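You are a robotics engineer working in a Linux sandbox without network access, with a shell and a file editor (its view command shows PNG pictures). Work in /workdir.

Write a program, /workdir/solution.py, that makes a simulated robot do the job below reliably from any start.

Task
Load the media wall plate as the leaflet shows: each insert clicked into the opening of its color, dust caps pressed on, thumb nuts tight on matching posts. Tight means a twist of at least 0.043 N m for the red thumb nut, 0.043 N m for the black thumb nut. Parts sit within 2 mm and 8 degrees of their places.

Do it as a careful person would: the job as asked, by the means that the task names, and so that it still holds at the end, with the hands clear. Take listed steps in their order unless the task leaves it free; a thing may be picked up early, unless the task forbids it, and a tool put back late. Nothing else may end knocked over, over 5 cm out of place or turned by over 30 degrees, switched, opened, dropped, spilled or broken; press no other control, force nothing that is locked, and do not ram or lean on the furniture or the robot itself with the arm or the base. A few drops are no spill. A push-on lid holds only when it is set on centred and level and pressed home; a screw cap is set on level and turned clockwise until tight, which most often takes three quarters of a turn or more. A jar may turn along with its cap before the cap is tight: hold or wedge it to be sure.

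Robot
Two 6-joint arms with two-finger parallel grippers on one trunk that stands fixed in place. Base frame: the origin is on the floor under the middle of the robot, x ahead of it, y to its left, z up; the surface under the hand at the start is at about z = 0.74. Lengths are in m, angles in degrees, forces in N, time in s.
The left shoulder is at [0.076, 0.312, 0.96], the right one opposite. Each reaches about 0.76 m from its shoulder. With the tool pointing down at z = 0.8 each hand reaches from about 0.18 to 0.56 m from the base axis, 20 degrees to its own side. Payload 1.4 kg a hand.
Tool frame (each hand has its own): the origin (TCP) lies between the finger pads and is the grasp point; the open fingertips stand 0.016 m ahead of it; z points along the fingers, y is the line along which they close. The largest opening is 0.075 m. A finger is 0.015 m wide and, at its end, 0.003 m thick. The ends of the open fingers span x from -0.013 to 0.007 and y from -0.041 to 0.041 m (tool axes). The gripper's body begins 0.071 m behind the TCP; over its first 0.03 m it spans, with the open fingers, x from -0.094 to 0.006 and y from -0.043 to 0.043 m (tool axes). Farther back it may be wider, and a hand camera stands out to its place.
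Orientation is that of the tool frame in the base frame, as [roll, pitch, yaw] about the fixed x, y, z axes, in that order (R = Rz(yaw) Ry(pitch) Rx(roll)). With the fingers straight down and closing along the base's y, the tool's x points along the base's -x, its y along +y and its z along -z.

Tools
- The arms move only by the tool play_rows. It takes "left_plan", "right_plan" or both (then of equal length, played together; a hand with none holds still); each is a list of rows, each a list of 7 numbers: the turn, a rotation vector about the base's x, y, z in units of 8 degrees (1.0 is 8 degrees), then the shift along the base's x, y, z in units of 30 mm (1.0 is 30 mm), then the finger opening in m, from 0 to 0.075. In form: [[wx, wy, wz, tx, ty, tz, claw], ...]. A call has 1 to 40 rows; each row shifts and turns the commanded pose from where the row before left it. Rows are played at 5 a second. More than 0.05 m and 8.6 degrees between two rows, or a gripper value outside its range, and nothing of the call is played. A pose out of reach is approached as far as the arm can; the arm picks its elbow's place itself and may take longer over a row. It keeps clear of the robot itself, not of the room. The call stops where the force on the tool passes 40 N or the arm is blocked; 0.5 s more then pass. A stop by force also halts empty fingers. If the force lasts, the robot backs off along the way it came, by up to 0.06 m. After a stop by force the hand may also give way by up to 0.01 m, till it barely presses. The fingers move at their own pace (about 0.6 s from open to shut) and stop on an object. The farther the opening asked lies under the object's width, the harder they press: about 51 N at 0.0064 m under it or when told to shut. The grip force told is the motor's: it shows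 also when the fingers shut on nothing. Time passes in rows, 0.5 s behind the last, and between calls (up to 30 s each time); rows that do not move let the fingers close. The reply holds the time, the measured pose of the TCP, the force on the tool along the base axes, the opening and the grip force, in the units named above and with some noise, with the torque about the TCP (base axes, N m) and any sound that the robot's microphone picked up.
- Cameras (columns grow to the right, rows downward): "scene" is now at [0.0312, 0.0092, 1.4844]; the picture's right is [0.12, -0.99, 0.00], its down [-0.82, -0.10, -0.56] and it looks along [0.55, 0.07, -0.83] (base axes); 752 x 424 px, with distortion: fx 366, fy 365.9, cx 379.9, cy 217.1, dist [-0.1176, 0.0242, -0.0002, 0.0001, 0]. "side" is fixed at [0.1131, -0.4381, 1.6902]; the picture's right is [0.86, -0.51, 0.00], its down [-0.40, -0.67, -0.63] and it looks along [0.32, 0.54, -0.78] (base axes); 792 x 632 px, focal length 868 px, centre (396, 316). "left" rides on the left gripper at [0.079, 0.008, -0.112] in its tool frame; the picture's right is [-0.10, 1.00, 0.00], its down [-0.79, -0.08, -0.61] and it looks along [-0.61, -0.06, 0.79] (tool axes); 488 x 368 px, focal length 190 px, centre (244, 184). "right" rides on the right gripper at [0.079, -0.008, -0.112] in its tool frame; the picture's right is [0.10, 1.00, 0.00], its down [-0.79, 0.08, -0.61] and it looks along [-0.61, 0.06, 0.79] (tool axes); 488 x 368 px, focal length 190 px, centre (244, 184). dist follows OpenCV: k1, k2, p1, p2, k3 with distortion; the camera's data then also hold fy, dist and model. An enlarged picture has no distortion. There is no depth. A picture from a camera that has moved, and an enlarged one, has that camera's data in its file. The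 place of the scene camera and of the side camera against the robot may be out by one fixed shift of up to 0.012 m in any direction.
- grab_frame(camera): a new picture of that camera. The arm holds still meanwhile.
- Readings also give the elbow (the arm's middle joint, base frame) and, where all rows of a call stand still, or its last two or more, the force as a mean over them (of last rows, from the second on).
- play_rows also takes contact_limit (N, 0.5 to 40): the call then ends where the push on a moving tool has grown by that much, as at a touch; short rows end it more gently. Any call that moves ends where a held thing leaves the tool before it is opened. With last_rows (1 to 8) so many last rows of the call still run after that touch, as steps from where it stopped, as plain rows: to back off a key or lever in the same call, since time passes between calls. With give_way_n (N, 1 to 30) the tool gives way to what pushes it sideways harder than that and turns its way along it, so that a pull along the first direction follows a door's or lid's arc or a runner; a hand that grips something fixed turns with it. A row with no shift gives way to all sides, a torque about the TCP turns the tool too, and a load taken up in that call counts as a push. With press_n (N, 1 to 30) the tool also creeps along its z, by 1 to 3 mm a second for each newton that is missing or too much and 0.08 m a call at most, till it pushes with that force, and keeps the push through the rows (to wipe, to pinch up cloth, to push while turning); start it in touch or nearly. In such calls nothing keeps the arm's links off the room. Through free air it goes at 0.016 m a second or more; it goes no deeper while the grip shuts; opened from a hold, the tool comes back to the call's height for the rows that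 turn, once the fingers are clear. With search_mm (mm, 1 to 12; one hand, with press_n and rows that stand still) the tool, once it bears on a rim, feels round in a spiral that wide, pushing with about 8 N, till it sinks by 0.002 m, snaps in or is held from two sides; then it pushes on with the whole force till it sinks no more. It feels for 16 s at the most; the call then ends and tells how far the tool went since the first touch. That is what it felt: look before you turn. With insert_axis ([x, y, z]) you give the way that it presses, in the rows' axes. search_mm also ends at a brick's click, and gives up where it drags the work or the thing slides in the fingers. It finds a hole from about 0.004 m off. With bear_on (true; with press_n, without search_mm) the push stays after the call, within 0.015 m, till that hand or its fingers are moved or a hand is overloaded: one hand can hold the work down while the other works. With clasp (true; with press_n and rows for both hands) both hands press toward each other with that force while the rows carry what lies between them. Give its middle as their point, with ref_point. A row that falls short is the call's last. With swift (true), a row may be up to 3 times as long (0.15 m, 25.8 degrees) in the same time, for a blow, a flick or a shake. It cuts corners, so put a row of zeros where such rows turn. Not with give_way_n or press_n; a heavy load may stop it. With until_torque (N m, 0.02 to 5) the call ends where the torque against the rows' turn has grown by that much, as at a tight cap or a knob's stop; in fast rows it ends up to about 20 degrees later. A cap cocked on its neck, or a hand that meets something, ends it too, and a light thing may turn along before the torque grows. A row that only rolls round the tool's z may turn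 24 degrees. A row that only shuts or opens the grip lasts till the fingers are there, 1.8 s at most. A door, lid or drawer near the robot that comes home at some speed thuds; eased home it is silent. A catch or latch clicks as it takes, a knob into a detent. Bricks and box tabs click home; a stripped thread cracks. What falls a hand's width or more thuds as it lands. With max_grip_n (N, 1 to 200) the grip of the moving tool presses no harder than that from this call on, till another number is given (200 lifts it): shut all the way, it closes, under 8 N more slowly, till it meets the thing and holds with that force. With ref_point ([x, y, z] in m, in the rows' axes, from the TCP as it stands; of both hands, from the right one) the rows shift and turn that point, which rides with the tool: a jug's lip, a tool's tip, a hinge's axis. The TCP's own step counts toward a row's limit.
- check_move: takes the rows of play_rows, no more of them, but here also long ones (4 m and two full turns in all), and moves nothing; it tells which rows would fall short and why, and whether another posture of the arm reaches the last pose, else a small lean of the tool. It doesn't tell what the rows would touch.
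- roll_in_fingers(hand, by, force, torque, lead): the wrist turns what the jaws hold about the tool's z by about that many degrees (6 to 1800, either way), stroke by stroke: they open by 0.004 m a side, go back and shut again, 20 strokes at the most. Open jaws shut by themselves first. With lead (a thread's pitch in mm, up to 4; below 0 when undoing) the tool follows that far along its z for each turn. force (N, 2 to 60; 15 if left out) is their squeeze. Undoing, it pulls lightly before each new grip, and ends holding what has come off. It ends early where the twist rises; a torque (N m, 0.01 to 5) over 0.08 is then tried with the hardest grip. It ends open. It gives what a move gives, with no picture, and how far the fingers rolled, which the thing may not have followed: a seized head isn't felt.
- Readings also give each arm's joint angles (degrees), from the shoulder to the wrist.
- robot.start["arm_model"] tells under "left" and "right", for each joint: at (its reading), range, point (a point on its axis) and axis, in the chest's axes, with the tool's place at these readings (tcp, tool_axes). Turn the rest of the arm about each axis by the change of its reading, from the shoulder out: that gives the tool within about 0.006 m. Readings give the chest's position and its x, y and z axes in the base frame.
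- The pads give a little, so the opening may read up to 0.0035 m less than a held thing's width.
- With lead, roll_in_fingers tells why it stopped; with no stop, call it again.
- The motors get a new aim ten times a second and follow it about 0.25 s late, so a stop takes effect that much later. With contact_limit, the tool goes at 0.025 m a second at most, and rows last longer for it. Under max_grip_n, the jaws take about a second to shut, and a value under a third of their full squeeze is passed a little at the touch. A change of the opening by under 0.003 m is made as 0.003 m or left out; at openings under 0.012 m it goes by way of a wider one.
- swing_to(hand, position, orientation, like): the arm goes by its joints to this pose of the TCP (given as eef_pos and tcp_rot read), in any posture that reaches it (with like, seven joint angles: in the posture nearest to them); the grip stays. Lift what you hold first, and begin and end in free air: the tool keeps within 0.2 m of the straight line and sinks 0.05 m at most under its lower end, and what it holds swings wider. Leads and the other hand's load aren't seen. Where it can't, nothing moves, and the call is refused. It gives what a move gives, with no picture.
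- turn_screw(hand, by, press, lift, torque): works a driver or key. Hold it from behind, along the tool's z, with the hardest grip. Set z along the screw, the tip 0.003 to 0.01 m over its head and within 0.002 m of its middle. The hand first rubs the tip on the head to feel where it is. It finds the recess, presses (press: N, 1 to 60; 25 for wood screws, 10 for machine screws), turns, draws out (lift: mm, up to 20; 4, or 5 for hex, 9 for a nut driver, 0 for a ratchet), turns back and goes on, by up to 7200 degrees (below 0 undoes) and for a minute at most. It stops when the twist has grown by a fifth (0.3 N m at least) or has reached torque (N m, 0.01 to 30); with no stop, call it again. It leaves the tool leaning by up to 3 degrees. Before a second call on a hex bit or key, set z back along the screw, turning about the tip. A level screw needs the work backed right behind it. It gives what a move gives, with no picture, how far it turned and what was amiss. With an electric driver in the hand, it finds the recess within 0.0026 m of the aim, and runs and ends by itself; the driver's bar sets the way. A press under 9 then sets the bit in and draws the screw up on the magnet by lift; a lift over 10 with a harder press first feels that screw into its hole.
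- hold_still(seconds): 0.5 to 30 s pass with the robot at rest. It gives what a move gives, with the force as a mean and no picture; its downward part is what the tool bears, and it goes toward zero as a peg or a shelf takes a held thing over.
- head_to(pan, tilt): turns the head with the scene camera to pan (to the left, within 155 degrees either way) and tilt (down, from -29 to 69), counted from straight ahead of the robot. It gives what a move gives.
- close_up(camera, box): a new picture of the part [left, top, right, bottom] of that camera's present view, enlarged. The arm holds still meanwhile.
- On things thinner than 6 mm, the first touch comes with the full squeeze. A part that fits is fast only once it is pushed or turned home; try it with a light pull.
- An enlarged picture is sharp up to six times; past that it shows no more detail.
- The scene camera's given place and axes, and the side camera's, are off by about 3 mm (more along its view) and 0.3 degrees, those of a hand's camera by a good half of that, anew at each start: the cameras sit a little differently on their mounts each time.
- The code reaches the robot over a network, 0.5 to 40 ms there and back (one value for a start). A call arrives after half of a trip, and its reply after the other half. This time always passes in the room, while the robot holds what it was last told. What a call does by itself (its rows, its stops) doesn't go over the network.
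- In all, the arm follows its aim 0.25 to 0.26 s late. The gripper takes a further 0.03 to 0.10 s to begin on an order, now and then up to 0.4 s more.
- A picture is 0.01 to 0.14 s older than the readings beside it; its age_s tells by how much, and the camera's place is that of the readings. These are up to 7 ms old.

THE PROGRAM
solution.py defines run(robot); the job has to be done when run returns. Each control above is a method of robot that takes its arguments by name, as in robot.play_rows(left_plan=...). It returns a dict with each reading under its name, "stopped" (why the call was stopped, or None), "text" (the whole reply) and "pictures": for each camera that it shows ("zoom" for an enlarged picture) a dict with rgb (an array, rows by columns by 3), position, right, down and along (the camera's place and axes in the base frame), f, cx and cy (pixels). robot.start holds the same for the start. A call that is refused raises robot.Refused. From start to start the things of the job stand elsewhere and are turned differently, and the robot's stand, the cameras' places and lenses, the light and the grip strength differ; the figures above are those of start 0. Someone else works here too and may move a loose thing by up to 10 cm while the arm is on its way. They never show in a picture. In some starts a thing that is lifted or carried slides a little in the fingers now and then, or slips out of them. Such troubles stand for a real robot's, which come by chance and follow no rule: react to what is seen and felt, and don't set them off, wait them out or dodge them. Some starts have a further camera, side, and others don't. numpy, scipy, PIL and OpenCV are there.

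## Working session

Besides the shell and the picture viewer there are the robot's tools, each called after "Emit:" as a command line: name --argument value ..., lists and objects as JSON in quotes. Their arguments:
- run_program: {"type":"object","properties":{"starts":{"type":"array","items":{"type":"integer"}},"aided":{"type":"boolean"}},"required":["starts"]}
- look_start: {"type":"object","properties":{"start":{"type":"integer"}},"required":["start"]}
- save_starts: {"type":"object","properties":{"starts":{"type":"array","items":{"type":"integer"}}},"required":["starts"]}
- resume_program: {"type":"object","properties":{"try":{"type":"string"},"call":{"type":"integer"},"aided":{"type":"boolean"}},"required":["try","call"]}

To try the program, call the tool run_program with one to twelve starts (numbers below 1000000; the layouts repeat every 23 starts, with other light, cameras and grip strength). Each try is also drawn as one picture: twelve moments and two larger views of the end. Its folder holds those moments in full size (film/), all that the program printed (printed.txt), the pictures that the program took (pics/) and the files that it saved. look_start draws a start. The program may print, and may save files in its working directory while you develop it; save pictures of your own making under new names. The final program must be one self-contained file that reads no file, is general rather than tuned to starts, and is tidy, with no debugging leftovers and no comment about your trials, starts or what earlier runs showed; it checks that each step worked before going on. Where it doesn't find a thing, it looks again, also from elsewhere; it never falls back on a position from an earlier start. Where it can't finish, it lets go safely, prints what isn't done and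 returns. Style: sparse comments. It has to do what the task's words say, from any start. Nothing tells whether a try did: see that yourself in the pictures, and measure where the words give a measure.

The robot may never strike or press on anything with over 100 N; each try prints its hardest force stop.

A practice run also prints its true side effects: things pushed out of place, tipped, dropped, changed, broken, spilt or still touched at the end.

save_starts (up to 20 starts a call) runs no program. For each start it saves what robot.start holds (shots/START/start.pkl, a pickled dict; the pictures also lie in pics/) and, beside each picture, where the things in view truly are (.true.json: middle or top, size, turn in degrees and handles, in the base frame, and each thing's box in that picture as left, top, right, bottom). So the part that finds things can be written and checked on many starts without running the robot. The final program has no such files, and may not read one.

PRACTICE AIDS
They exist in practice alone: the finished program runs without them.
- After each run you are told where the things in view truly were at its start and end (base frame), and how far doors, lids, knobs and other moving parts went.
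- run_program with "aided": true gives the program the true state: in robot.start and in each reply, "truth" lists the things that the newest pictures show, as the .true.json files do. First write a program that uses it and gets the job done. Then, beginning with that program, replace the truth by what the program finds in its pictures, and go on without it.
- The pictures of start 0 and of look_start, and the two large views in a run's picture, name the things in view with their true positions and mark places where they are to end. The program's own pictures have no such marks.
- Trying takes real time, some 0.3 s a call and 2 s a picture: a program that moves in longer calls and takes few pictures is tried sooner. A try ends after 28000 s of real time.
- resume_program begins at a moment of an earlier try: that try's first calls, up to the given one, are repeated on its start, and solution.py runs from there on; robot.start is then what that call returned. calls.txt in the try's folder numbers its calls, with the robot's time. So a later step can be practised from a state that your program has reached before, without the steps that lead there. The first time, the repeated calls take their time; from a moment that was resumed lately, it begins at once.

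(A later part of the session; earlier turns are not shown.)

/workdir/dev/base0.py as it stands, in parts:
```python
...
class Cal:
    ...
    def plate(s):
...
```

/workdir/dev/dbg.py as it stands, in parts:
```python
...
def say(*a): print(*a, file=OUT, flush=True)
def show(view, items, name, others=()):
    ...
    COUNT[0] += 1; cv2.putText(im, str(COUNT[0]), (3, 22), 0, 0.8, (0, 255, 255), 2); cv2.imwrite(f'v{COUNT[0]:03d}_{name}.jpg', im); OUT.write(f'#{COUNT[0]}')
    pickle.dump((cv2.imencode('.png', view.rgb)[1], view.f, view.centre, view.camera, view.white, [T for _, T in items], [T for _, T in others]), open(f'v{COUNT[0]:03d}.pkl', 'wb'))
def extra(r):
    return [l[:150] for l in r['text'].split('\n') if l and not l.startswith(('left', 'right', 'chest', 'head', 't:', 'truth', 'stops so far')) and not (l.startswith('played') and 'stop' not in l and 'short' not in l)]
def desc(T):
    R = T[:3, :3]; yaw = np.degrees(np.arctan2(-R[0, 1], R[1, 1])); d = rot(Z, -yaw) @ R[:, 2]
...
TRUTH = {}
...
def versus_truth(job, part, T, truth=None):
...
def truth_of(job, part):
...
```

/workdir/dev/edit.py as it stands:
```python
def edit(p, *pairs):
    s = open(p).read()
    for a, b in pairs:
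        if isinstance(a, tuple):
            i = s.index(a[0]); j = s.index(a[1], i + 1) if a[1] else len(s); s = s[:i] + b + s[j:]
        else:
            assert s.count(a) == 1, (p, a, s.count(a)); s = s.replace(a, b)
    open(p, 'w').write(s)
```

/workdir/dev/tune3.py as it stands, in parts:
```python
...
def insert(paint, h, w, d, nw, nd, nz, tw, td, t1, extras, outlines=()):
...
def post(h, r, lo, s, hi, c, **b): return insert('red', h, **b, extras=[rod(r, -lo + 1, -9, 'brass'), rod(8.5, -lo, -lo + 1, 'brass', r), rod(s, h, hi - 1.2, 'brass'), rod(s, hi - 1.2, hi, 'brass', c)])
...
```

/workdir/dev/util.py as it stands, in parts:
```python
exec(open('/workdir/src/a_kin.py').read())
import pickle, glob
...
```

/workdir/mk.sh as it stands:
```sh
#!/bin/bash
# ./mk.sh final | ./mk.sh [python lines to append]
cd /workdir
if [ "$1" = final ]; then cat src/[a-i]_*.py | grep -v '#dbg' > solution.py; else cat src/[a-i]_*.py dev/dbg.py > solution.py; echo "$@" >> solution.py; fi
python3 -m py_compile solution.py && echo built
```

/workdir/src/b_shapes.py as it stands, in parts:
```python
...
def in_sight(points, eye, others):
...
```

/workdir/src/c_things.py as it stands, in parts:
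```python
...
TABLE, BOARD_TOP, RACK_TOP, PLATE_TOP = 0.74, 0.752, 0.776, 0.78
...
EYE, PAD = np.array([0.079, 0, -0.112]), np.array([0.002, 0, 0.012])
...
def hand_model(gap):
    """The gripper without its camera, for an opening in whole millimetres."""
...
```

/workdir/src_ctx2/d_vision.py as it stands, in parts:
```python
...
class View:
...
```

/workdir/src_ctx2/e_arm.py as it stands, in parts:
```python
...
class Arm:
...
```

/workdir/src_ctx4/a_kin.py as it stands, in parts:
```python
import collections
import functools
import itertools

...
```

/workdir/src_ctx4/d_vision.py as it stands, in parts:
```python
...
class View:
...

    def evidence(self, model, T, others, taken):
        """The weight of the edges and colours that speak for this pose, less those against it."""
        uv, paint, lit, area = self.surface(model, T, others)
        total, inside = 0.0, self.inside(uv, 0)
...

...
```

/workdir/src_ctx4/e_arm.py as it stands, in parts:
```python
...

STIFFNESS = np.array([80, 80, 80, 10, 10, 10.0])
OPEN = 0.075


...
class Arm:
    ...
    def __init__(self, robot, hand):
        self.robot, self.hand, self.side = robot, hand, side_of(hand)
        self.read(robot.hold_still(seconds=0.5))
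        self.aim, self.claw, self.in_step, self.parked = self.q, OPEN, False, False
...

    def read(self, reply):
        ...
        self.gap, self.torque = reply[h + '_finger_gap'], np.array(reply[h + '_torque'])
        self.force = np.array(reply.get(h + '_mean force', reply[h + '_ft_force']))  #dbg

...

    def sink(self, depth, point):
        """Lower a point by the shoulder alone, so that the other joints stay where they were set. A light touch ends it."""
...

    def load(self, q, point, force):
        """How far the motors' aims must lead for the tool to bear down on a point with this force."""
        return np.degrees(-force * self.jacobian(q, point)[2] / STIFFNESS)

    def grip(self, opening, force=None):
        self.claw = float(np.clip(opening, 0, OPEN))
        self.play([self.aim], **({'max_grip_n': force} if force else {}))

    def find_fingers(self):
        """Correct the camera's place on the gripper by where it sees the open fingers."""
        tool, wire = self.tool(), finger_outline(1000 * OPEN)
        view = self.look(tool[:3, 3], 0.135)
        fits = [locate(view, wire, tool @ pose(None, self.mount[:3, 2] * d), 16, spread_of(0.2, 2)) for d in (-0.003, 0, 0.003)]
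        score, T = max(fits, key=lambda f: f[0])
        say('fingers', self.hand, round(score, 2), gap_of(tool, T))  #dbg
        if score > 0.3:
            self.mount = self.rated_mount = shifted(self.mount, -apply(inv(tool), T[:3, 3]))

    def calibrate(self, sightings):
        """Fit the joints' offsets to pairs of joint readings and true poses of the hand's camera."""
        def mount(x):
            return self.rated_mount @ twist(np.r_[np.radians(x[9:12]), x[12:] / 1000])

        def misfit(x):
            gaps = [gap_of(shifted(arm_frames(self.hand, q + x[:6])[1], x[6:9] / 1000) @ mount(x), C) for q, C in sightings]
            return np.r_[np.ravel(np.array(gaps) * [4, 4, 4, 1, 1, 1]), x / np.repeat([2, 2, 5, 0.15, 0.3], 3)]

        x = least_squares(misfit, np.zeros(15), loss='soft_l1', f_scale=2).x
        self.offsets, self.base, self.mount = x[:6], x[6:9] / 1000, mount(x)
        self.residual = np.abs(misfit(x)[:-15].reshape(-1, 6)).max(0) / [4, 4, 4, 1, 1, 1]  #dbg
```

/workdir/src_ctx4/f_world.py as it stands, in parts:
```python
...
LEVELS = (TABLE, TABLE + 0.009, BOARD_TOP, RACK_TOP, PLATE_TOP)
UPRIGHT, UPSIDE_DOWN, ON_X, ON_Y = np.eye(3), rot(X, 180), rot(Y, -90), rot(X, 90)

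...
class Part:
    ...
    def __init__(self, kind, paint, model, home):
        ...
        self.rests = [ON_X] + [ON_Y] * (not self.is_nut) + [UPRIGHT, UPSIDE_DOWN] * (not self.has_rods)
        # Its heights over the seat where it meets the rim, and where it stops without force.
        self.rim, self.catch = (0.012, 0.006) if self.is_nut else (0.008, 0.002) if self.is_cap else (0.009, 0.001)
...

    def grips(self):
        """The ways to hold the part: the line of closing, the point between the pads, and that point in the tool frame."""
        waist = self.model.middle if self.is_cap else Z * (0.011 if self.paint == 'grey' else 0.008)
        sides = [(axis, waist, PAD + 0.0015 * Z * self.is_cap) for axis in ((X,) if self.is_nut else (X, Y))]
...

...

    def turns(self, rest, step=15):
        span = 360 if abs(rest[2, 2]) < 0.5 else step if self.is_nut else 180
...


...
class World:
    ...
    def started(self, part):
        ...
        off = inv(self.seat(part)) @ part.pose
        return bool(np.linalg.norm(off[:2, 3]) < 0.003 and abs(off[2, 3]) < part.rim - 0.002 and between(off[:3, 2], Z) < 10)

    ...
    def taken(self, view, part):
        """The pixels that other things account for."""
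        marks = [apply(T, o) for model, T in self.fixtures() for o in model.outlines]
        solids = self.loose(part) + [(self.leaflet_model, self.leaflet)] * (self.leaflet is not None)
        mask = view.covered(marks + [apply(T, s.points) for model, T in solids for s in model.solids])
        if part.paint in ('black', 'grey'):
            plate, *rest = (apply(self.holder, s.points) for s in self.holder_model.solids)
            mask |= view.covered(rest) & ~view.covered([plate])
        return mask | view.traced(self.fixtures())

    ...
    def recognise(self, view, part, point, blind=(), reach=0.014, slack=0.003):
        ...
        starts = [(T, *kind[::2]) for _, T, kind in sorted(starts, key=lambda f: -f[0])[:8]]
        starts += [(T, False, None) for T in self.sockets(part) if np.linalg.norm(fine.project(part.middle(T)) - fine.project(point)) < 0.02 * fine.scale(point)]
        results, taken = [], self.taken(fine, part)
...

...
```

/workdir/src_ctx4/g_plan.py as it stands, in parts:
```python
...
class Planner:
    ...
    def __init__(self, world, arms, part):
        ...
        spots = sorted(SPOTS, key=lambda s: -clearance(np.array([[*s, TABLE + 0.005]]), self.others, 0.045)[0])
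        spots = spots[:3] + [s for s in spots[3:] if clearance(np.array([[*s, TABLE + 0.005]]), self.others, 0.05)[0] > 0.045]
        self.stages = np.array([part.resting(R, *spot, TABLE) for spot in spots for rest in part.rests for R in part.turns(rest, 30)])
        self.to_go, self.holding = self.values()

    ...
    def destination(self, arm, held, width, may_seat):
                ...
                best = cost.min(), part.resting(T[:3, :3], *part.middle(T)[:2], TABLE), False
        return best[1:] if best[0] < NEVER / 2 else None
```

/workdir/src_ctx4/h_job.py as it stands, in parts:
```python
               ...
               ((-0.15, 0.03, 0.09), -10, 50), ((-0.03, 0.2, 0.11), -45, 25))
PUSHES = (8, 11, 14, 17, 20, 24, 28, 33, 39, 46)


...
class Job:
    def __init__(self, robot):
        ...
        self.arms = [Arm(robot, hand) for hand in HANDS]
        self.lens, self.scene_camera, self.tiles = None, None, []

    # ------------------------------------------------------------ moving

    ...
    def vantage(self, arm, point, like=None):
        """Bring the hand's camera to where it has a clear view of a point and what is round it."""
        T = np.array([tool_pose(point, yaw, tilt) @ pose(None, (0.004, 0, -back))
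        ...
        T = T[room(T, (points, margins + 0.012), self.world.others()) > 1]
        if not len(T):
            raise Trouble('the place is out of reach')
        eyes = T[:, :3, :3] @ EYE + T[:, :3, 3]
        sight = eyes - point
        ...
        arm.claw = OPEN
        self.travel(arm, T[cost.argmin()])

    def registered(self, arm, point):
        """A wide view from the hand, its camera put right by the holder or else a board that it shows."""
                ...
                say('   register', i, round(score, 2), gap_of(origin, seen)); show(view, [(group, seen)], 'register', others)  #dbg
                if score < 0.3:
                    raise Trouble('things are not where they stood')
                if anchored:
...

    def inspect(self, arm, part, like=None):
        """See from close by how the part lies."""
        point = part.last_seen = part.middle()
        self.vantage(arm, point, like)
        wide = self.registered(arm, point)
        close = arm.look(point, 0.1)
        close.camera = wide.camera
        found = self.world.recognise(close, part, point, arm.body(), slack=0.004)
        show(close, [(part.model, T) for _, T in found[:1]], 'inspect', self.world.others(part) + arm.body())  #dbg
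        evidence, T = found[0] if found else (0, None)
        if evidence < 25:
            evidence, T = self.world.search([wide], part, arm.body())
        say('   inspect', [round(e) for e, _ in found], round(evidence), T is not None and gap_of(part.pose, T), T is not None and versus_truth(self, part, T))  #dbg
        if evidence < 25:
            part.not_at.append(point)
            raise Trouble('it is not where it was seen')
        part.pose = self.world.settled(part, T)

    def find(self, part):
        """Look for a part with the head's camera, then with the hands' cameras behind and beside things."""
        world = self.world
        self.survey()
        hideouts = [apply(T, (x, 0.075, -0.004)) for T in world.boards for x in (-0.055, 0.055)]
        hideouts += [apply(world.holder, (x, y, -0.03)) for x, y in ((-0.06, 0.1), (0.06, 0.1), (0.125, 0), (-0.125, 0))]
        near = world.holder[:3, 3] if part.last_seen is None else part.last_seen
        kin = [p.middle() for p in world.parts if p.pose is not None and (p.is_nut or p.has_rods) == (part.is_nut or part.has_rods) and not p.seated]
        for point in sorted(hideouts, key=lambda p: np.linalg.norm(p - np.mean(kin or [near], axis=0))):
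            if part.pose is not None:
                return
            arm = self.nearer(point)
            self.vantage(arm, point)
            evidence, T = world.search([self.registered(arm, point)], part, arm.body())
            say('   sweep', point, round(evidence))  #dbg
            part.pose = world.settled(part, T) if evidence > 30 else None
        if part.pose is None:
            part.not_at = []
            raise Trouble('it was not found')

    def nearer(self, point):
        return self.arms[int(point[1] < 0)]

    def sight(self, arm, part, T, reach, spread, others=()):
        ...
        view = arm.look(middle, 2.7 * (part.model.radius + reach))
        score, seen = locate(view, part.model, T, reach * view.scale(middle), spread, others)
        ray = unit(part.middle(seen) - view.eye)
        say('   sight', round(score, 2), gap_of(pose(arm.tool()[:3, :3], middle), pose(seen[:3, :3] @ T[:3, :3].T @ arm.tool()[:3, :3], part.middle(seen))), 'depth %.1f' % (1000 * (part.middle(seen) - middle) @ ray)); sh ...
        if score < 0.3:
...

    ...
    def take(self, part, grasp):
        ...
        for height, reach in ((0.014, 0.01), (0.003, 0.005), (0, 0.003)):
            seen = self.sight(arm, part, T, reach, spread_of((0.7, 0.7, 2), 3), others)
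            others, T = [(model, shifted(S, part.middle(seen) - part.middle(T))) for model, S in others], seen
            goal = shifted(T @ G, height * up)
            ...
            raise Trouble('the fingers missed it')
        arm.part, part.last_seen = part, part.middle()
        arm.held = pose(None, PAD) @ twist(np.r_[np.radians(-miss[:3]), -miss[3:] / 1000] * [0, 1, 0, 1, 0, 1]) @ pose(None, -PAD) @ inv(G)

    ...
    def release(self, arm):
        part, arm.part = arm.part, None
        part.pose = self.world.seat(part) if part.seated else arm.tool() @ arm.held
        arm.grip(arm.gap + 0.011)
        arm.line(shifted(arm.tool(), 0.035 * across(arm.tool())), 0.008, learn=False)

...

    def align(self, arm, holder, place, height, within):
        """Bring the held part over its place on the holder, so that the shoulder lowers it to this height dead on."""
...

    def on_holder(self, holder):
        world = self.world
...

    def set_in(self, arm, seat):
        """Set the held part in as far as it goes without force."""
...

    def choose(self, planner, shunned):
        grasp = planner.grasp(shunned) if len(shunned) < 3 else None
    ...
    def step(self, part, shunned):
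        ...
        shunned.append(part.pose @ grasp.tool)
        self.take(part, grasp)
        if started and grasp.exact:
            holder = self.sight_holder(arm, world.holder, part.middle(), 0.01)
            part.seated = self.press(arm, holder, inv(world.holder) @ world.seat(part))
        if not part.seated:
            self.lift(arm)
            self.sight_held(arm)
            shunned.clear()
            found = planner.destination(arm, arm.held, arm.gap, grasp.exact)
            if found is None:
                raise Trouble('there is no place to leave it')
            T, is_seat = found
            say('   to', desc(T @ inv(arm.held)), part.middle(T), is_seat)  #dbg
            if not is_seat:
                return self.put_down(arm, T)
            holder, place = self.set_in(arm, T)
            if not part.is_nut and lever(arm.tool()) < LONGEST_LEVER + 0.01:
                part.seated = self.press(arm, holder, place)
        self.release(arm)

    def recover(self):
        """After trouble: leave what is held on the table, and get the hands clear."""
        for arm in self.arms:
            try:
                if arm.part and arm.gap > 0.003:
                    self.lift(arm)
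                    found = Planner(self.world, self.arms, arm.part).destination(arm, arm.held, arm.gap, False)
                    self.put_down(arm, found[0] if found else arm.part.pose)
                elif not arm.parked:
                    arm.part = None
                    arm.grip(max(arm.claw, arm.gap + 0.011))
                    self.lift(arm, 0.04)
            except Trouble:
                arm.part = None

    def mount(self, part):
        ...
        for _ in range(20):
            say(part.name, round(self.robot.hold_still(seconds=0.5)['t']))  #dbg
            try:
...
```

```bash
cd /workdir && sed -n '268,296p;316,372p' runs/019_start5/out.txt | cut -c1-150 | grep -v -E 'sight|register|align'; grep -h 'hardest' runs/019_start*/printed.txt | tail -3; ls runs/019_start5 | grep -v '^v'
```

```text
   holder 0.66 [ 0.1 -0.1  0.  -0.2 -0.6  0.3]
   holder 0.65 [ 0.1 -0.1 -0.   1.1  0.4  3.1]
   holder 0.66 [-0.  -0.1 -0.1 -0.4 -0.5 -0.1]
   holder 0.66 [-0.1  0.2  0.  -0.4  0.6 -0.4]
   holder 0.66 [ 0.   0.2  0.2 -0.3 -0.2 -2.3]
   holder 0.67 [-0.1 -0.2 -0.5  1.8 -3.1  1.8]
   holder 0.67 [ 0.1 -0.1  0.1  0.6 -0.2  0.9]
   holder 0.67 [ 0.   0.  -0.1 -0.3  0.2 -0.3]
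   holder 0.66 [-0.1 -0.   0.2  0.2 -0.   0.2]
   holder 0.67 [-0.1  0.3  0.1 -1.9  1.3 -3.8]
#154   over seat [ 1.   0.1  0.8 -0.3  2.2  4.7] [-0.1 -0.3  1.6] true [1.3 1.8 8.5] tilt 2
red speaker post 620
#155#156   inspect [75, 0, -23, -73, -88] 75 [-2.  -0.4 -0.1  1.  -4.1 -2.4] err [ 0.4  0.1 -1.3] tilt 1/0
#164   over seat [-2.  -0.9 -0.2  0.1 -0.   1. ] [ 0.5 -0.6 -1.4] true [ 0.1 -0.1  1.5] tilt 1
black speaker post 664
#165#166   inspect [181, 181, 147, 140] 181 [ 0.4  0.2 -0.3  1.1 -0.1 -0.4] err [ 0.5 -0.3  1.4] tilt 90/90
   grasp right 10/50/0 w 47.0 spare 5 cost 2.14 exact 
#169   gripped [ 0.2 -0.4  0.3 -0.5  0.  -0.1] gap 46.3 of 47.0 [ 0.3 -0.2  1.6]
#170   to -30/-30/0 [0.3 0.  0.8] False
   put [-0.2  0.1 -0.1 -0.4  0.9 -2.2] [ 0.5 -1.   1.3]
black speaker post 701
#171   inspect [231, 231, 79, 26] 231 [  -0.8   -0.4 -170.1    2.2    2.9   -0.3] err [-0.7  1.3  0.8] tilt 90/90
   grasp left 59/-30/0 w 16.6 spare 5 cost 0.88 exact 
#174   gripped [-0.3  0.1 -0.1 -0.1 -0.7  0. ] gap 16.1 of 16.6 [ 0.5 -0.7 -0.1]
#175   to 5/60/0 [ 0.5 -0.1  0.8] True
   holder 0.55 [-0.  -0.1  0.7 -0.8 -0.8  3.2]
#176   holder 0.54 [ 0.   0.   0.2 -0.3 -0.6  0.3]
   holder 0.54 [ 0.1  0.1 -0.2 -0.1  0.  -0.1]
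   holder 0.58 [-0.1 -0.1 -0.1 -0.5 -0.2 -0.2]
   holder 0.53 [-0.  -0.   0.1  0.1 -0.1 -0.4]
#184   over seat [-2.  -0.2 -0.8  0.6  1.9  0.9] [-0.7  1.1  1.7] true [ 0.2 -0.3  1.5] tilt 2
black speaker post 761
#186#187   inspect [66, 0, 0, 0, -1, -2, -12, -15, -45, -73] 66 [  0.3  -5.2 179.3   1.1  -3.3  -2.4] err [ 0.1  0.4 -0. ] tilt 1/0
   grasp right 5/19/0 w 16.6 spare 5 cost 0.15 exact started
#190   gripped [ 0.1 -0.1 -0.7  1.7 -0.4  0.9] gap 16.3 of 16.6 [-3.5 -1.5  0.2]
   holder 0.5 [-0.1  0.1 -0.2  0.5 -1.2  1. ]
#191   push 8 False [-2.3 -1.5 -1.2  0.9 -0.4  0.8] [-3.5 -1.4  3.4]
   push 11 False [-2.3 -1.5 -1.2  1.   0.3  0.8] [-1.2  1.6  4.1]
   push 14 False [-2.3 -1.5 -1.1  1.   0.2  0.7] [-2.2  2.3  6.9]
   push 17 False [-2.3 -1.5 -1.1  0.7  0.   0.7] [-3.5 -0.7  2.9]
      > heard: snap
   push 20 True [-2.5 -1.5 -1.1  0.1  0.2  0.8] [-0.7 -0.6  3.9]
   holder 0.5 [ 0.2 -0.   0.2  0.5  0.8  1.4]
#193   over seat [-1.4 -1.  -1.6  0.2  0.1 -0. ] [-1.  -0.3  0.7] true [ 0.2 -0.3  0.5] tilt 0
dust cap 805
calls.txt
film
film.png
out.txt
pics
printed.txt
solution.py
```

```bash
cd /workdir && cp -r src src_ctx5 && cat > /tmp/ed1.py <<'EOF'
import sys; sys.path.insert(0, 'dev')
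from edit import edit
edit('src/e_arm.py',
 ("        self.robot, self.hand, self.side = robot, hand, side_of(hand)\n", "        self.robot, self.hand, self.side, self.clicked = robot, hand, side_of(hand), False\n"),
 ("        self.force = np.array(", "        self.clicked |= 'snap' in reply['text'] or 'click' in reply['text']\n        check_time(reply)  #dbg\n        self.force = np.array("),
 (("    def sink(self", "    def grip(self"), '''    def load(self, q, point, force):
        """How far the motors' aims must lead for the tool to bear on a point with this force."""
        return np.degrees(force @ self.jacobian(q, point)[:3] / STIFFNESS)

    def skid(self, point):
        """The level way in which a point slips when the wrist gives under it."""
        wrist = self.jacobian(self.q, point)[:3, 3:]
        return unit(wrist @ wrist[2] * [1, 1, 0])

    def brace(self, point):
        """Set the aims within the joints' friction so that a light touch from below moves none of them."""
        spare = (self.lag[0] - self.lag[1]) / 5
        aim = self.q + self.lag.mean(0) + np.clip(self.load(self.q, point, -2 * Z), -spare, spare)
        self.play([np.where(SHOULDER, self.aim, aim)])

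    def sink(self, depth, point):
        """Lower a point by the shoulder alone, so that the other joints stay where they were set. A light touch ends it."""
        goal = self.q[1] - np.degrees(depth / self.jacobian(self.q, point)[2, 1])
        aim = self.aim + SHOULDER * max(self.q[1] + self.lag[0, 1] - 0.5 - self.aim[1], 0)
        while goal - self.q[1] > 0.08 and aim[1] - self.q[1] < self.lag[0, 1] + 0.8:
            last, aim = aim, aim + SHOULDER * np.clip(0.8 * (goal - self.q[1]), 0.15, 0.6)
            self.play([(last + aim) / 2, aim])

    def stir(self, point, growth, drop):
        """Bear lightly on a point and push it round in a widening spiral, till it drops by so much or strays."""
        q, local = self.q, apply(inv(self.tool()), point)
        rest = q + np.where(SHOULDER, self.lag[0], self.lag.mean(0))
        for first in range(0, int(20 / growth), 7):
            forces = [(1 + growth * i / 6) * rot(Z, 60 * i) @ X - 2.5 * Z for i in range(first, first + 7)]
            self.play([rest + self.load(q, point, force) for force in forces])
            moved = apply(self.tool(), local) - point
            say('     stir %.1f' % np.linalg.norm(forces[-1][:2]), np.round(1000 * np.r_[moved @ self.skid(point), moved @ np.cross(Z, self.skid(point)), moved[2]], 1))  #dbg
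            if moved[2] < -drop or np.linalg.norm(moved[:2]) > 0.005:
                break
        self.play([rest + self.load(q, point, -force * Z) for force in (3, 6, 6, 3)])
        self.play([self.q + self.lag.mean(0)])

'''),
 ("STIFFNESS = np.array([80, 80, 80, 10, 10, 10.0])\n", "STIFFNESS = np.array([80, 80, 80, 10, 10, 10.0])\nSHOULDER = np.eye(6)[1]\n"),
)
edit('src/d_vision.py',
 (("    def evidence(self", "        uv, paint, lit, area"), '''    def evidence(self, model, T, others, taken=None):
        """The weight of the edges and colours that speak for this pose, less those against it."""
        taken = np.zeros(self.rgb.shape[:2], bool) if taken is None else taken
'''),
)
edit('src/f_world.py',
 ("UPRIGHT, UPSIDE_DOWN, ON_X, ON_Y = ", "AKIN = ({'red', 'orange'}, {'orange', 'brass'}, {'white', 'grey'}, {'grey', 'black', 'hole'})\nUPRIGHT, UPSIDE_DOWN, ON_X, ON_Y = "),
 (("        # Its heights over the seat", "    def grips"), '''        # Its heights over the seat where it meets the rim, and under which it has surely entered.
        self.rim, self.entered = (0.012, 0.009) if self.is_nut else (0.008, 0.006) if self.is_cap else (0.009, 0.007)
        self.spins = np.array([pose(rot(Z, a)) for a in range(0, 360, 15 if self.is_nut else 180)])
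        self.flip = pose(UPSIDE_DOWN, 2 * model.middle)
        self.pose, self.seated, self.last_seen, self.not_at = None, False, None, []
        self.odds, self.presses = 0.0, 0

'''),
 ("Z * (0.011 if self.paint == 'grey' else 0.008)", "Z * (0.012 if self.paint == 'grey' else 0.009 if self.is_insert else 0.008)"),
 ("    def turns(self, rest, step=15):", '''    def weigh_ends(self, view, T, others):
        """Add what this view tells to the odds that the part's open end is where T has it."""
        if not self.is_insert:
            for sign, H in ((1, T), (-1, T @ self.flip)):
                self.odds += sign * view.evidence(self.model, fit([view], self.model, H, spread_of(1.5, 1), others, 4), others)

    def likelier(self, T):
        """T, turned end for end if the odds are against it."""
        T, self.odds = T if self.odds >= 0 else T @ self.flip, abs(self.odds)
        return T

    def turns(self, rest, step=15):'''),
 (("        marks = [apply(T, o)", "        if part.paint in ('black'"), '''        own = set(part.model.spot_paint)
        akin = own.union(*(paints for paints in AKIN if paints & own))
        marks = [apply(T, o) for model, T in self.fixtures() for o in model.outlines]
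        marks += [apply(T, s.points) for model, T in self.loose(part) for s in model.solids if s.paint in akin]
        mask = view.covered(marks + [apply(T, model.points) for model, T in self.fixtures() if model is self.leaflet_model])
'''),
 ("        return mask | view.traced(self.fixtures())", "        return mask | view.traced(self.others(part))"),
 ("        starts += [(T, False, None) for T in self.sockets(part) if np", "        known = self.sockets(part) + [part.pose] * (part.pose is not None)\n        starts += [(T, False, None) for T in known if np"),
 ("abs(off[2, 3]) < part.rim - 0.002 and", "abs(off[2, 3]) < part.entered + 0.0005 and"),
)
edit('src/g_plan.py',
 ("        spots = spots[:3] + [", "        self.spots = spots[:3] + ["),
 ("for spot in spots for rest", "for spot in self.spots for rest"),
 ("        return best[1:] if best[0] < NEVER / 2 else None\n", '''        if best[0] < NEVER / 2:
            return best[1:]
        R = (arm.tool() @ held)[:3, :3]
        anyhow = np.array([part.resting(rot(Z, yaw) @ R, *spot, TABLE) for spot in self.spots for yaw in range(0, 360, 30)])
        return anyhow[(strain(arm, anyhow @ grasp) + np.linalg.norm(anyhow[:, :3, :3] - R, axis=(1, 2)) / 10).argmin()], False
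'''),
)
edit('src/h_job.py',
 ("PUSHES = (8, 11, 14, 17, 20, 24, 28, 33, 39, 46)\n", "PUSHES = (9, 12, 15, 18, 21, 24, 28, 32, 37)\nSETBACKS = (0.0006, 0, 0.0017, -0.0008, 0.0006, 0)\n"),
 ('''and what is round it."""''', '''and what is round it. Tells whether it could."""'''),
 ("        if not len(T):\n            raise Trouble('the place is out of reach')\n", "        if not len(T):\n            return False\n"),
 ("        self.travel(arm, T[cost.argmin()])\n", "        self.travel(arm, T[cost.argmin()])\n        return True\n"),
 (("    def inspect(self", "    def nearer("), '''    def inspect(self, arm, part, like=None):
        """See from close by how the part lies."""
        world, point, evidence = self.world, part.middle(), 0
        if self.vantage(arm, point, like):
            wide = self.registered(arm, point)
            view = arm.look(point, 0.1)
            view.camera = wide.camera
            found = world.recognise(view, part, point, arm.body(), slack=0.004)
            show(view, [(part.model, T) for _, T in found[:1]], 'inspect', world.others(part) + arm.body())  #dbg
            evidence, T = found[0] if found else (0, None)
            if evidence < 25:
                view, (evidence, T) = wide, world.search([wide], part, arm.body())
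            say('   inspect', [round(e) for e, _ in found[:5]], round(evidence), T is not None and gap_of(part.pose, T), T is not None and versus_truth(self, part, T))  #dbg
        if evidence < 25:
            part.not_at.append(point)
            raise Trouble('it is not where it was seen')
        part.odds = np.clip(part.odds, -50, 50) * round(T[:3, 2] @ part.pose[:3, 2])
        part.weigh_ends(view, T, world.others(part) + arm.body())
        if not part.is_insert: say('   odds %.0f' % part.odds)  #dbg
        part.pose = world.settled(part, part.likelier(T))
        part.last_seen = part.middle()

    def find(self, part):
        """Look for a part with the head's camera, then with the hands' cameras behind and beside things."""
        world, part.odds = self.world, 0.0
        self.survey()
        hideouts = [apply(T, (x, 0.075, -0.004)) for T in world.boards for x in (-0.055, 0.055)]
        hideouts += [apply(world.holder, p) for p in ((-0.06, 0.1, -0.03), (0.06, 0.1, -0.03), (0.125, 0, -0.03), (-0.125, 0, -0.03), (0, 0, 0.01))]
        kin = [p.middle() for p in world.parts if p.pose is not None and (p.is_nut or p.has_rods) == (part.is_nut or part.has_rods) and not p.seated]
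        near = np.mean(kin or hideouts, axis=0) if part.last_seen is None else part.last_seen
        for point in sorted(hideouts + [near], key=lambda p: np.linalg.norm(p - near)):
            arm = self.nearer(point)
            if part.pose is None and self.vantage(arm, point):
                evidence, T = world.search([self.registered(arm, point)], part, arm.body())
                say('   sweep', 1000 * point, round(evidence))  #dbg
                part.pose = world.settled(part, T) if evidence > 30 else None
        if part.pose is None:
            part.not_at = []
            raise Trouble('it was not found')

'''),
 (("        score, seen = locate(view, part.model, T, reach", "        ray = unit(part"), '''        found = [locate(view, part.model, T, r * view.scale(middle), spread, others) for r in (reach, reach / 4)]
        evidence, score, seen = max(((view.evidence(part.model, H, others), s, H) for s, H in found), key=lambda f: f[0])
        part.weigh_ends(view, seen, others)
'''),
 ("say('   sight', round(score, 2),", "say('   sight', round(score, 2), round(evidence), '' if part.is_insert else 'odds %.0f' % part.odds,"),
 ("        if score < 0.3:\n            raise Trouble('it is not where it should be')", "        if score < 0.22 or score < 0.33 and evidence < 15:\n            raise Trouble('it is not where it should be')"),
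 ("            seen = self.sight(arm, part, T, reach, spread_of((0.7, 0.7, 2), 3), others)\n", '''            camera = arm.tool() @ arm.mount
            if in_sight(apply(T, part.model.spot), camera[:3, 3], others).mean() > 0.3:
                seen = self.sight(arm, part, T, reach, spread_of((0.7, 0.7, 2), 3), others)
            else:
                seen = camera @ inv(self.registered(arm, part.middle()).camera) @ part.pose
'''),
 ("        arm.part, part.last_seen = part, part.middle()\n", "        arm.part, arm.clicked = part, False\n"),
 (("    def align(self", "    def on_holder("), '''    def align(self, arm, holder, place, height, within, setback):
        """Bring the held part over its place on the holder, so that the shoulder lowers it to this height dead on."""
        part = arm.part
        tip = -height * Z if part.is_insert else 0 * Z
        offset = height * Z - setback * arm.skid((holder @ place)[:3, 3])
        for turn in range(7):
            goal = shifted(holder @ place, offset)
            point = apply(goal, tip)
            up = (0.003 + 2 * within) * arm.arc(point)
            if turn == 0:
                arm.line(shifted(goal, up + 0.001 * Z) @ inv(arm.held), 0.005, learn=False)
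            arm.settle(shifted(goal, up) @ inv(arm.held), point + up, 0.8 * within, 0.002, 1.5)
            arm.brace(point)
            holder = self.sight_holder(arm, holder, point)
            if turn < 2:
                self.sight_held(arm, self.on_holder(holder))
            error = apply(arm.tool() @ arm.held, tip) - apply(shifted(holder @ place, offset), tip)
            miss = np.linalg.norm(error - error[2] * arm.arc(point))
            say('   align', 1000 * (error - error[2] * arm.arc(point)), 'over %.1f' % (1000 * error[2]), gap_of(holder @ place, arm.tool() @ arm.held)[:3], arm.force, truth_of(self, arm.part))  #dbg
            if miss < within * (1 + 0.2 * turn) and abs(error[2] - up[2]) < 0.0035:
                break
        return holder, error[2]

'''),
 (("    def set_in(self", "    def choose("), '''    def lower(self, arm, holder, place, height, within, setback):
        """Lower the held part past the height at which it meets an edge. Gives its height over the seat, and the holder's pose."""
        part = arm.part
        holder, over = self.align(arm, holder, place, height, within, setback)
        start = (arm.tool() @ arm.held)[:3, 3]
        arm.sink(over + 0.004, start)
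        if STIR_LOOK: self.height_over(arm, holder, place)  #dbg
        point = (arm.tool() @ arm.held)[:3, 3]
        if height < part.rim or start[2] - point[2] < over + 0.003:
            arm.stir(point - (height if part.is_insert else 0) * Z, 0.3 if part.is_cap else 0.5, 0.003)
        return self.height_over(arm, holder, place)

    def set_in(self, arm, seat):
        """Set the held part in as far as it goes without force."""
        part, holder = arm.part, self.world.holder
        place, tip = inv(holder) @ seat, max(part.rim, -part.model.low[2])
        self.travel(arm, raised(seat, tip + 0.03) @ inv(arm.held))
        part.last_seen = part.middle(seat)
        holder, over = self.sight_holder(arm, holder, seat[:3, 3], 0.012), 1
        for setback in SETBACKS:
            say('   attempt', 1000 * setback, round(arm.reply['t']))  #dbg
            if part.has_rods and over > tip - 0.004:
                over, holder = self.lower(arm, holder, place, tip - 0.002, 0.0012, 0)
            if not part.has_rods or part.entered < over < tip - 0.002:
                over, holder = self.lower(arm, holder, place, part.rim - 0.0005, 0.0005, setback)
            if over < part.entered:
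                return holder, place
            self.lift(arm, 0.004)
        raise Trouble('it did not go in')

    def can_press(self, arm):
        """Whether the wrist can bear a push in this grip, and the fingertips stay off the plate."""
        lowest = apply(inv(arm.held), hand_model(round(1000 * arm.gap)).points)[:, 2].min()
        say('   can press: lever %.0f lowest %.1f' % (1000 * lever(arm.tool()), 1000 * lowest))  #dbg
        return lever(arm.tool()) < LONGEST_LEVER + 0.01 and (arm.part.is_cap or lowest > 0.001)

    def press(self, arm, holder, place):
        """Push the held part down, harder each time, till it clicks. Tells whether it is fast."""
        part, q = arm.part, arm.q
        rest, point = q + arm.lag.mean(0), part.middle(arm.tool() @ arm.held)
        arm.grip(0, 200 if part.is_insert else 20)
        for i, force in enumerate(PUSHES):
            if arm.clicked or not arm.in_step:
                break
            low, top = (rest + arm.load(q, point, rot(Z, 140 * i) @ X * (i > 1) - f * Z) for f in (4, force))
            with contextlib.suppress(Trouble):
                arm.play([low, (low + top) / 2, top, top, low, low], swift=True)
            say('   push', force, arm.clicked, gap_of(holder @ place, arm.tool() @ arm.held), arm.force)  #dbg
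        arm.play([arm.q] * 2)
        part.presses += 1
        over = self.height_over(arm, holder, place)[0]
        return over < 0.003 if arm.clicked else over < 0.0005 and part.presses > 3

    def strokes(self, part):
        """The arm and the tool poses of the widest clockwise sweep round a nut on its post."""
        centre, others, found = apply(self.world.seat(part), 0.01 * Z), self.world.others(part), []
        for arm, tilt in itertools.product(self.arms, (25, 30, 35, 40, 45)):
            T = np.array([tool_pose(centre, yaw, tilt) @ pose(None, -PAD + [-0.002, 0, 0.0015]) for yaw in range(150, -151, -5)])
            good = (strain(arm, T) < 0.35) & (room(T, hand_points(15, 32), others) > 1.3)
            for free, run in itertools.groupby(range(len(T)), good.__getitem__):
                run = list(run)
                if free and len(run) > 5:
                    spare = max(len(run) - 23, 0) // 2
                    found.append((min(len(run), 23) - 0.1 * tilt, arm, T[run[spare:len(run) - spare]]))
        if not found:
            raise Trouble('there is no room to turn it')
        return max(found, key=lambda f: f[0])[1:]

    def nut_height(self, arm, part, holder, place):
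        """How far the nut stands over its seat, and the holder's pose."""
        holder = self.sight_holder(arm, holder, (holder @ place)[:3, 3])
        seat, others = holder @ place, self.on_holder(holder) + arm.body()
        view = arm.look(part.middle(seat), 0.06)
        fits = [fit([view], part.model, raised(seat, h), spread_of(0.7, np.array([0.4, 0.4, 2])), others, 10) for h in (0, 0.002, 0.004, 0.006)]
        evidence, T = max(((view.evidence(part.model, T, others), T) for T in fits), key=lambda f: f[0])
        say('   nut', round(evidence), gap_of(seat, T), truth_of(self, part)); show(view, [(part.model, T)], 'nut', others)  #dbg
        if evidence < 15:
            raise Trouble('it is not on its post')
        return (inv(seat) @ T)[2, 3], holder

    def stroke(self, arm, tools, axis, squeeze):
        """Grip the nut, turn it and swing back open. Gives the twist at the end, or None if the fingers came off."""
        arm.settle(tools[0], apply(tools[0], PAD), 0.001, 0.0012, 3, 2)
        arm.grip(0, squeeze)
        if arm.gap < 0.01:
            raise Trouble('the fingers missed it')
        path, torque = arm.joints(tools), None
        with contextlib.suppress(Trouble):
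            arm.follow([q + arm.load(q, axis, -1.5 * Z) for q in path[1:]], learn=False)
            torque = arm.torque[2]
        say('   stroke', squeeze, torque, 'lever %.2f' % np.cross(arm.tool()[:3, 3] - axis, arm.force)[2], 'gap %.1f' % (1000 * arm.gap), arm.force, gap_of(arm.tool(path[-1]) @ pose(None, PAD), arm.tool() @ pose(None, PAD)), round(arm.reply['t']))  #dbg
        arm.claw = NUT_OPENING
        arm.play([arm.aim, arm.q])
        if arm.in_step:
            arm.follow(path[-2::-1], still=0, learn=False)
        else:
            self.lift(arm)
            self.travel(arm, tools[0])
        return torque

    def screw(self, part):
        """Turn a nut that sits on its post, stroke by stroke, till it is down and the fingers slip on it."""
        world = self.world
        arm, tools = self.strokes(part)
        place, holder, twists, tight = inv(world.holder) @ world.seat(part), world.holder, [], 0
        say('   strokes', arm.hand, desc(tools[0]), desc(tools[-1]))  #dbg
        tools, heights = inv(holder) @ tools, []
        arm.claw = NUT_OPENING
        self.travel(arm, raised(holder @ tools[0], 0.03))
        holder = self.sight_holder(arm, holder, (holder @ place)[:3, 3], 0.012)
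        arm.line(holder @ tools[0], 0.008)
        for stroke in range(1500 // len(tools)):
            if stroke % 4 == 0 or tight >= 2:
                over, holder = self.nut_height(arm, part, holder, place)
                heights.append(over)
                if tight >= 2 and over < 0.0012:
                    part.seated, part.pose = True, world.seat(part)
                    break
                if len(heights) > 4 and over > max(heights[-5] - 0.001, 0.002):
                    raise Trouble('it does not run on its thread')
            squeeze = 30 if over < 0.002 else 18 if stroke > 1 else 10
            torque = self.stroke(arm, holder @ tools, (holder @ place)[:3, 3], squeeze)
            twists += [torque] * (torque is not None)
            tight = tight + 1 if squeeze == 30 and (torque is None or torque > min(np.median(twists[:12]), 0.07) + 0.07) else 0
        self.lift(arm, 0.04)

'''),
 ("SETBACKS = ", "NUT_OPENING = 0.033\nSETBACKS = "),
 (("        if started and grasp.exact:", "    def mount("), '''        if started and grasp.exact:
            holder = self.sight_holder(arm, world.holder, part.middle(), 0.01)
            part.seated = self.press(arm, holder, inv(world.holder) @ world.seat(part))
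            if part.seated or part.presses % 2:
                return self.release(arm)
        self.lift(arm)
        self.sight_held(arm)
        arm.held = part.likelier(arm.held)
        shunned.clear()
        T, is_seat = planner.destination(arm, arm.held, arm.gap, grasp.exact)
        say('   to', desc(T @ inv(arm.held)), 1000 * part.middle(T), is_seat)  #dbg
        if not is_seat:
            return self.put_down(arm, T)
        holder, place = self.set_in(arm, T)
        if not part.is_nut and (arm.clicked or self.can_press(arm)):
            part.seated = self.press(arm, holder, place)
        self.release(arm)

    def recover(self):
        """After trouble: leave what is held on the table, and get the hands clear."""
        for arm in self.arms:
            try:
                if arm.part and arm.gap > 0.003 and not arm.clicked:
                    self.lift(arm)
                    self.put_down(arm, Planner(self.world, self.arms, arm.part).destination(arm, arm.held, arm.gap, False)[0])
                elif not arm.parked:
                    arm.part = None
                    arm.grip(max(arm.claw, arm.gap + 0.011))
                    self.lift(arm, 0.04)
            except Trouble:
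                arm.part = None

'''),
 ("        self.take(part, grasp)\n", "        self.take(part, grasp._replace(tool=raised(grasp.tool, 0.001 * started)))\n"),
 ("        part.pose = self.world.seat(part) if part.seated else arm.tool() @ arm.held\n", "        part.pose = self.world.seat(part) if part.seated else arm.tool() @ arm.held\n        part.last_seen = part.middle()\n"),
 ("        self.lens, self.scene_camera, self.tiles = None, None, []\n", "        self.lens, self.scene_camera, self.tiles = None, None, []\n        JOB.append(self)  #dbg\n"),
 ("say(part.name, round(self.robot.hold_still(seconds=0.5)['t']))", "say(part.name, round(check_time(self.robot.hold_still(seconds=0.5))))"),
)
edit('src/a_kin.py', ("import collections\n", "import collections\nimport contextlib\n"))
edit('dev/dbg.py',
 ("[T for _, T in others]), open(", "[T for _, T in others], state()), open("),
 ("def extra(r):", '''JOB = []; CAP = 5000; STIR_LOOK = False
def state():
    w = JOB[0].world
    return dict(holder=w.holder, boards=list(w.boards), leaflet=w.leaflet, poses=[p.pose for p in w.parts], seated=[p.seated for p in w.parts], truth=TRUTH.get('last'), shift=TRUTH.get('shift'),
                arms=[(a.q, a.tool(), a.gap, a.part and w.parts.index(a.part), a.held) for a in JOB[0].arms])
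def check_time(r):
    if r['t'] > CAP: raise RuntimeError('time cap')
    return r['t']
def extra(r):'''),
 ("if l and not l.startswith(", "if l and 'stops so far' not in l[:14] and not l.startswith("),
 ("for l in r['text'].split('\\n') if l", "for l in map(str.strip, r['text'].split('\\n')) if l"),
)
EOF
python3 /tmp/ed1.py && ./mk.sh && cat dev/t_survey.py | head -50; cat dev/seat.py; cat dev/sum.py
```

```text
built
exec(open('/workdir/dev/u.py').read())
def make_parts():
    def opening(c): return None, pose(None, (*np.array(OPENINGS[c]) / 1000, 0))
    ins = {c: Part(k, c, m, opening(c)) for c, k, m in (('blue', 'data jack', jack_model('blue')), ('orange', 'data jack', jack_model('orange')), ('white', 'coax coupler', coax_model()), ('grey', 'video coupler', coupler_model()), ('red', 'speaker post', post_model('red')), ('black', 'speaker post', post_model('black')))}
    return list(ins.values()) + [Part('dust cap', 'white', cap_model(), (ins[c], pose(None, (0, 0, 0.014)))) for c in ('blue', 'orange')] + [Part('thumb nut', c, nut_model(c), (ins[c], pose(None, (0, 0, 0.014)))) for c in ('red', 'black')]
def setup(d):
    w = World(); over = d.get('over')
    tiles = [View(p, camera_of(p)) for p in d['tiles' if over else 'views']]
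    if over: v = View(over, camera_of(over))
    else:
        p = d['lens']; K = np.array([[p['f'], 0, p['cx']], [0, p['fy'], p['cy']], [0, 0, 1.]]); K2 = np.array([[560, 0, 376], [0, 560, 260], [0, 0, 1.]])
        im = cv2.remap(p['rgb'], *cv2.initUndistortRectifyMap(K - [[0,0,.5],[0,0,.5],[0,0,0]], np.array(p['dist']), None, K2 - [[0,0,.5],[0,0,.5],[0,0,0]], (752, 424), cv2.CV_32FC1), cv2.INTER_CUBIC)
        v = View({'rgb': im, 'f': 560, 'cx': 376, 'cy': 260}, camera_of(p))
    P = w.scan(v, w.holder_model, PLATE_TOP, (0.45, 0.6), 1)[0]
    near = [t for t in tiles if t.inside(t.project(apply(P, w.holder_model.at))).mean() > (0.3 if over else 0.15)]
    for k in (10, 4): P = fit(near, w.holder_model, P, spread_of((0.3, 0.3, 3), 15), (), k)
    dz = PLATE_TOP - P[2, 3]
    for t in tiles + [v]: t.camera = shifted(t.camera, [0, 0, dz])
    w.holder = pose(rot(Z, np.degrees(np.arctan2(P[1, 0], P[0, 0]))), P[:3, 3] + [0, 0, dz])
    w.boards = [fit(tiles, w.board_model, T, spread_of((0.1, 0.1, 2), np.array([4, 4, 0.5])), (), 6) for T in w.scan(v, w.board_model, BOARD_TOP, (0.45, 0.6), 2)]
    w.leaflet = (w.scan(v, w.leaflet_model, TABLE, (0.72,), 1) + [None])[0]
    white = w.white(v, w.holder)
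    for t in tiles: t.white = white
    w.parts = make_parts()
    return w, tiles
if __name__ == '__main__':
  crops = []; saved = {}
  for f in sorted(glob.glob(f'runs/{sys.argv[1]}/data.pkl')):
    d = pickle.load(open(f, 'rb')); t0 = time.time(); w, tiles = setup(d)
    shift = w.holder[:3, 3] - [*[t for t in d['truth'] if 'holder' in t['name']][0]['centre'][:2], .78]
    line = []; w.find_parts(tiles, w.parts)
    for part in w.parts:
        T = part.pose
        ts = [t for t in d['truth'] if t['name'] == part.name]
        if T is None: line.append('none'); crops.append(np.zeros((90, 110, 3), np.uint8)); continue
        c = part.middle() - shift; t = min(ts, key=lambda t: np.linalg.norm(c - t['centre'])) if ts else {'centre': c * 0, 'tilt': 0}
        e = np.linalg.norm(c - t['centre']) * 1000; dt = between(T[:3, 2], Z) - t['tilt']
        v = max(tiles, key=lambda v: min(*v.project(part.middle()), *(v.size - v.project(part.middle()))))
        cv = v.crop(part.middle(), .08, 4500); ev = cv.evidence(part.model, T, w.others(part), w.taken(cv, part))
        line.append('**%.0f[%.0f,%.0f]' % (ev, e, dt) if e > 4 or abs(dt) > 10 else '%.0f' % ev)
        crops.append(cv2.getRectSubPix(draw(v, [(part.model, T, (0, 255, 0))], w.others(part)), (110, 90), tuple(map(float, v.project(part.middle())))))
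    print(f[14:16], '%.0fs' % (time.time() - t0), *line, flush=True)
    pickle.dump((w.holder, w.boards, w.leaflet, [p.pose for p in w.parts], shift), open(f.replace('data.pkl', 'found.pkl'), 'wb'))
  cv2.imwrite(sys.argv[2], cv2.resize(stack(crops, 10), None, fx=1.3, fy=1.3, interpolation=cv2.INTER_CUBIC))
import sys, glob, re
# seat.py run kindword : every set-in outcome
for d in sorted(glob.glob(f'/workdir/runs/{sys.argv[1]}*'), key=lambda d: int(d.split('start')[1].split('_')[0])):
    name = ''; al = ''; n = 0
    for l in open(d + '/out.txt'):
        m = re.match(r'^(#\d+)+', l); pic = m.group(1) if m else ''
        if m: l = l[m.end():]
        l = re.sub(r' +', ' ', l).replace('[ ', '[').replace(' ]', ']')
        m = re.match(r'^((?:\w+ ){2,3})(\d+)$', l)
        if m: name = m.group(1)
        if not re.search(sys.argv[2], name): continue
        if l.startswith(' to') and 'True' in l: print(d.split('_')[-1], name, l.split()[1]); n = 0
        if l.startswith(' align'): al = l[7:].split('over')[0] + l.split('over')[1].split()[0]; n += 1
        if l.startswith(' over seat') and al: print('    ', pic, n, al, '|', l[10:].strip().split(']', 1)[0].split(' ', 4)[-1], l[10:].strip().split(']', 1)[1]); al = ''; n = 0
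import sys, glob, re
for d in sorted(glob.glob(f'/workdir/runs/{sys.argv[1]}*'), key=lambda d: int(d.split('start')[1])):
    out = []; last = None; pic = ''
    for i, l in enumerate(open(d + '/out.txt')):
        m = re.match(r'^(#\d+)+', l)
        if m: pic = m.group(1); l = l[m.end():]
        m = re.match(r'^((?:\w+ ){2,3})(\d+)$', l)
        if m:
            if m.group(1) != last: out.append(' |' + ''.join(w[:3] for w in m.group(1).split()[::2 if 'dust' not in l else 1]) + '@' + m.group(2))
            last = m.group(1); out.append('.')
        if 'TROUBLE' in l: out.append('<' + l.split('TROUBLE ')[1].strip()[-22:].replace(' ', '_') + pic + '>')
        if '   grasp' in l and 'exact' not in l: out.append('p')
        if 'push' in l and 'True' in l: out.append('*' + l.split()[1])
        if 'Traceback' in l: out.append(' CRASH')
        if l.startswith('END'): out.append(' ' + l.strip())
    print(d.split('_')[-1], ''.join(out))
```

```bash
cd /workdir && cat > /tmp/ed2.py <<'EOF'
import sys; sys.path.insert(0, 'dev')
from edit import edit
edit('src/f_world.py',
 ("        self.rim, self.entered = (0.012, 0.009) if self.is_nut else (0.008, 0.006) if self.is_cap else (0.009, 0.007)\n",
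  "        self.rim = 0.012 if self.is_nut else 0.008 if self.is_cap else 0.009\n        self.entered = 0.009 if self.is_nut else 0.0072 if kind == 'data jack' else 0.006\n"),
)
edit('src/h_job.py',
 (("    def lower(self", "    def set_in("), '''    def lower(self, arm, holder, place, height, enough, within, setback):
        """Lower the held part past the height at which it meets an edge. Gives its height over the seat, and the holder's pose."""
        part = arm.part
        holder, over = self.align(arm, holder, place, height, within, setback)
        arm.sink(over + 0.004, (arm.tool() @ arm.held)[:3, 3])
        over, holder = self.height_over(arm, holder, place)
        if over < enough - 0.001:
            return over, holder
        arm.stir(apply(arm.tool() @ arm.held, -height * part.is_insert * Z), 0.3 if part.is_cap else 0.5, over - enough + 0.002)
        return self.height_over(arm, holder, place)

'''),
 ("place, tip - 0.002, 0.0012, 0)", "place, tip - 0.002, tip - 0.001, 0.0012, 0)"),
 ("place, part.rim - 0.0005, 0.0005, setback)", "place, part.rim - 0.0005, part.entered, 0.0005, setback)"),
 ("till it clicks. Tells whether it is fast.", "till it clicks. Gives its height over the seat."),
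 ("        return over < 0.003 if arm.clicked else over < 0.0005 and part.presses > 3\n", "        part.seated = over < 0.003 if arm.clicked else over < 0.0005 and part.presses > 3\n        return over\n"),
 ("            part.seated = self.press(arm, holder, inv(world.holder) @ world.seat(part))\n            if part.seated or part.presses % 2:\n",
  "            if self.press(arm, holder, inv(world.holder) @ world.seat(part)) < 0.003:\n"),
 ("        if not part.is_nut and (arm.clicked or self.can_press(arm)):\n            part.seated = self.press(arm, holder, place)\n",
  "        if not part.is_nut and (arm.clicked or self.can_press(arm)) and self.press(arm, holder, place) > part.entered:\n            raise Trouble('it did not go in')\n"),
 ("                    arm.part = None\n                    arm.grip(max(", "                    if arm.part and arm.clicked:\n                        arm.part.seated = True\n                    arm.part = None\n                    arm.grip(max("),
)
EOF
python3 /tmp/ed2.py && ./mk.sh 'CAP=1500' && (OMP_NUM_THREADS=1 python3 dev/t_survey.py '017_start1[4-9]' /tmp/a.png & OMP_NUM_THREADS=1 python3 dev/t_survey.py '017_start[23]*' /tmp/b.png; wait)
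```

```text
built
14 12s 67 62 90 52 62 118 145 121 101 104
2/ 16s 59 71 102 79 156 155 154 63 70 101
15 10s 62 61 137 74 47 119 83 120 41 90
23 11s 66 66 115 83 149 160 140 153 112 93
16 14s 69 73 30 88 149 144 151 127 34 88
28 12s 46 74 168 81 90 176 158 107 95 100
17 10s 79 73 147 87 64 161 180 120 85 101
32 12s 78 79 115 93 153 89 109 145 106 100
18 12s 72 71 35 83 169 144 116 126 114 none
35 17s 59 55 69 60 158 163 175 163 81 61
19 10s 73 80 38 89 49 143 167 159 102 92
```

```bash
cd /workdir && ./mk.sh 'CAP=1400; ONLY=[0,2,5,6,9]'
```

```text
built
```

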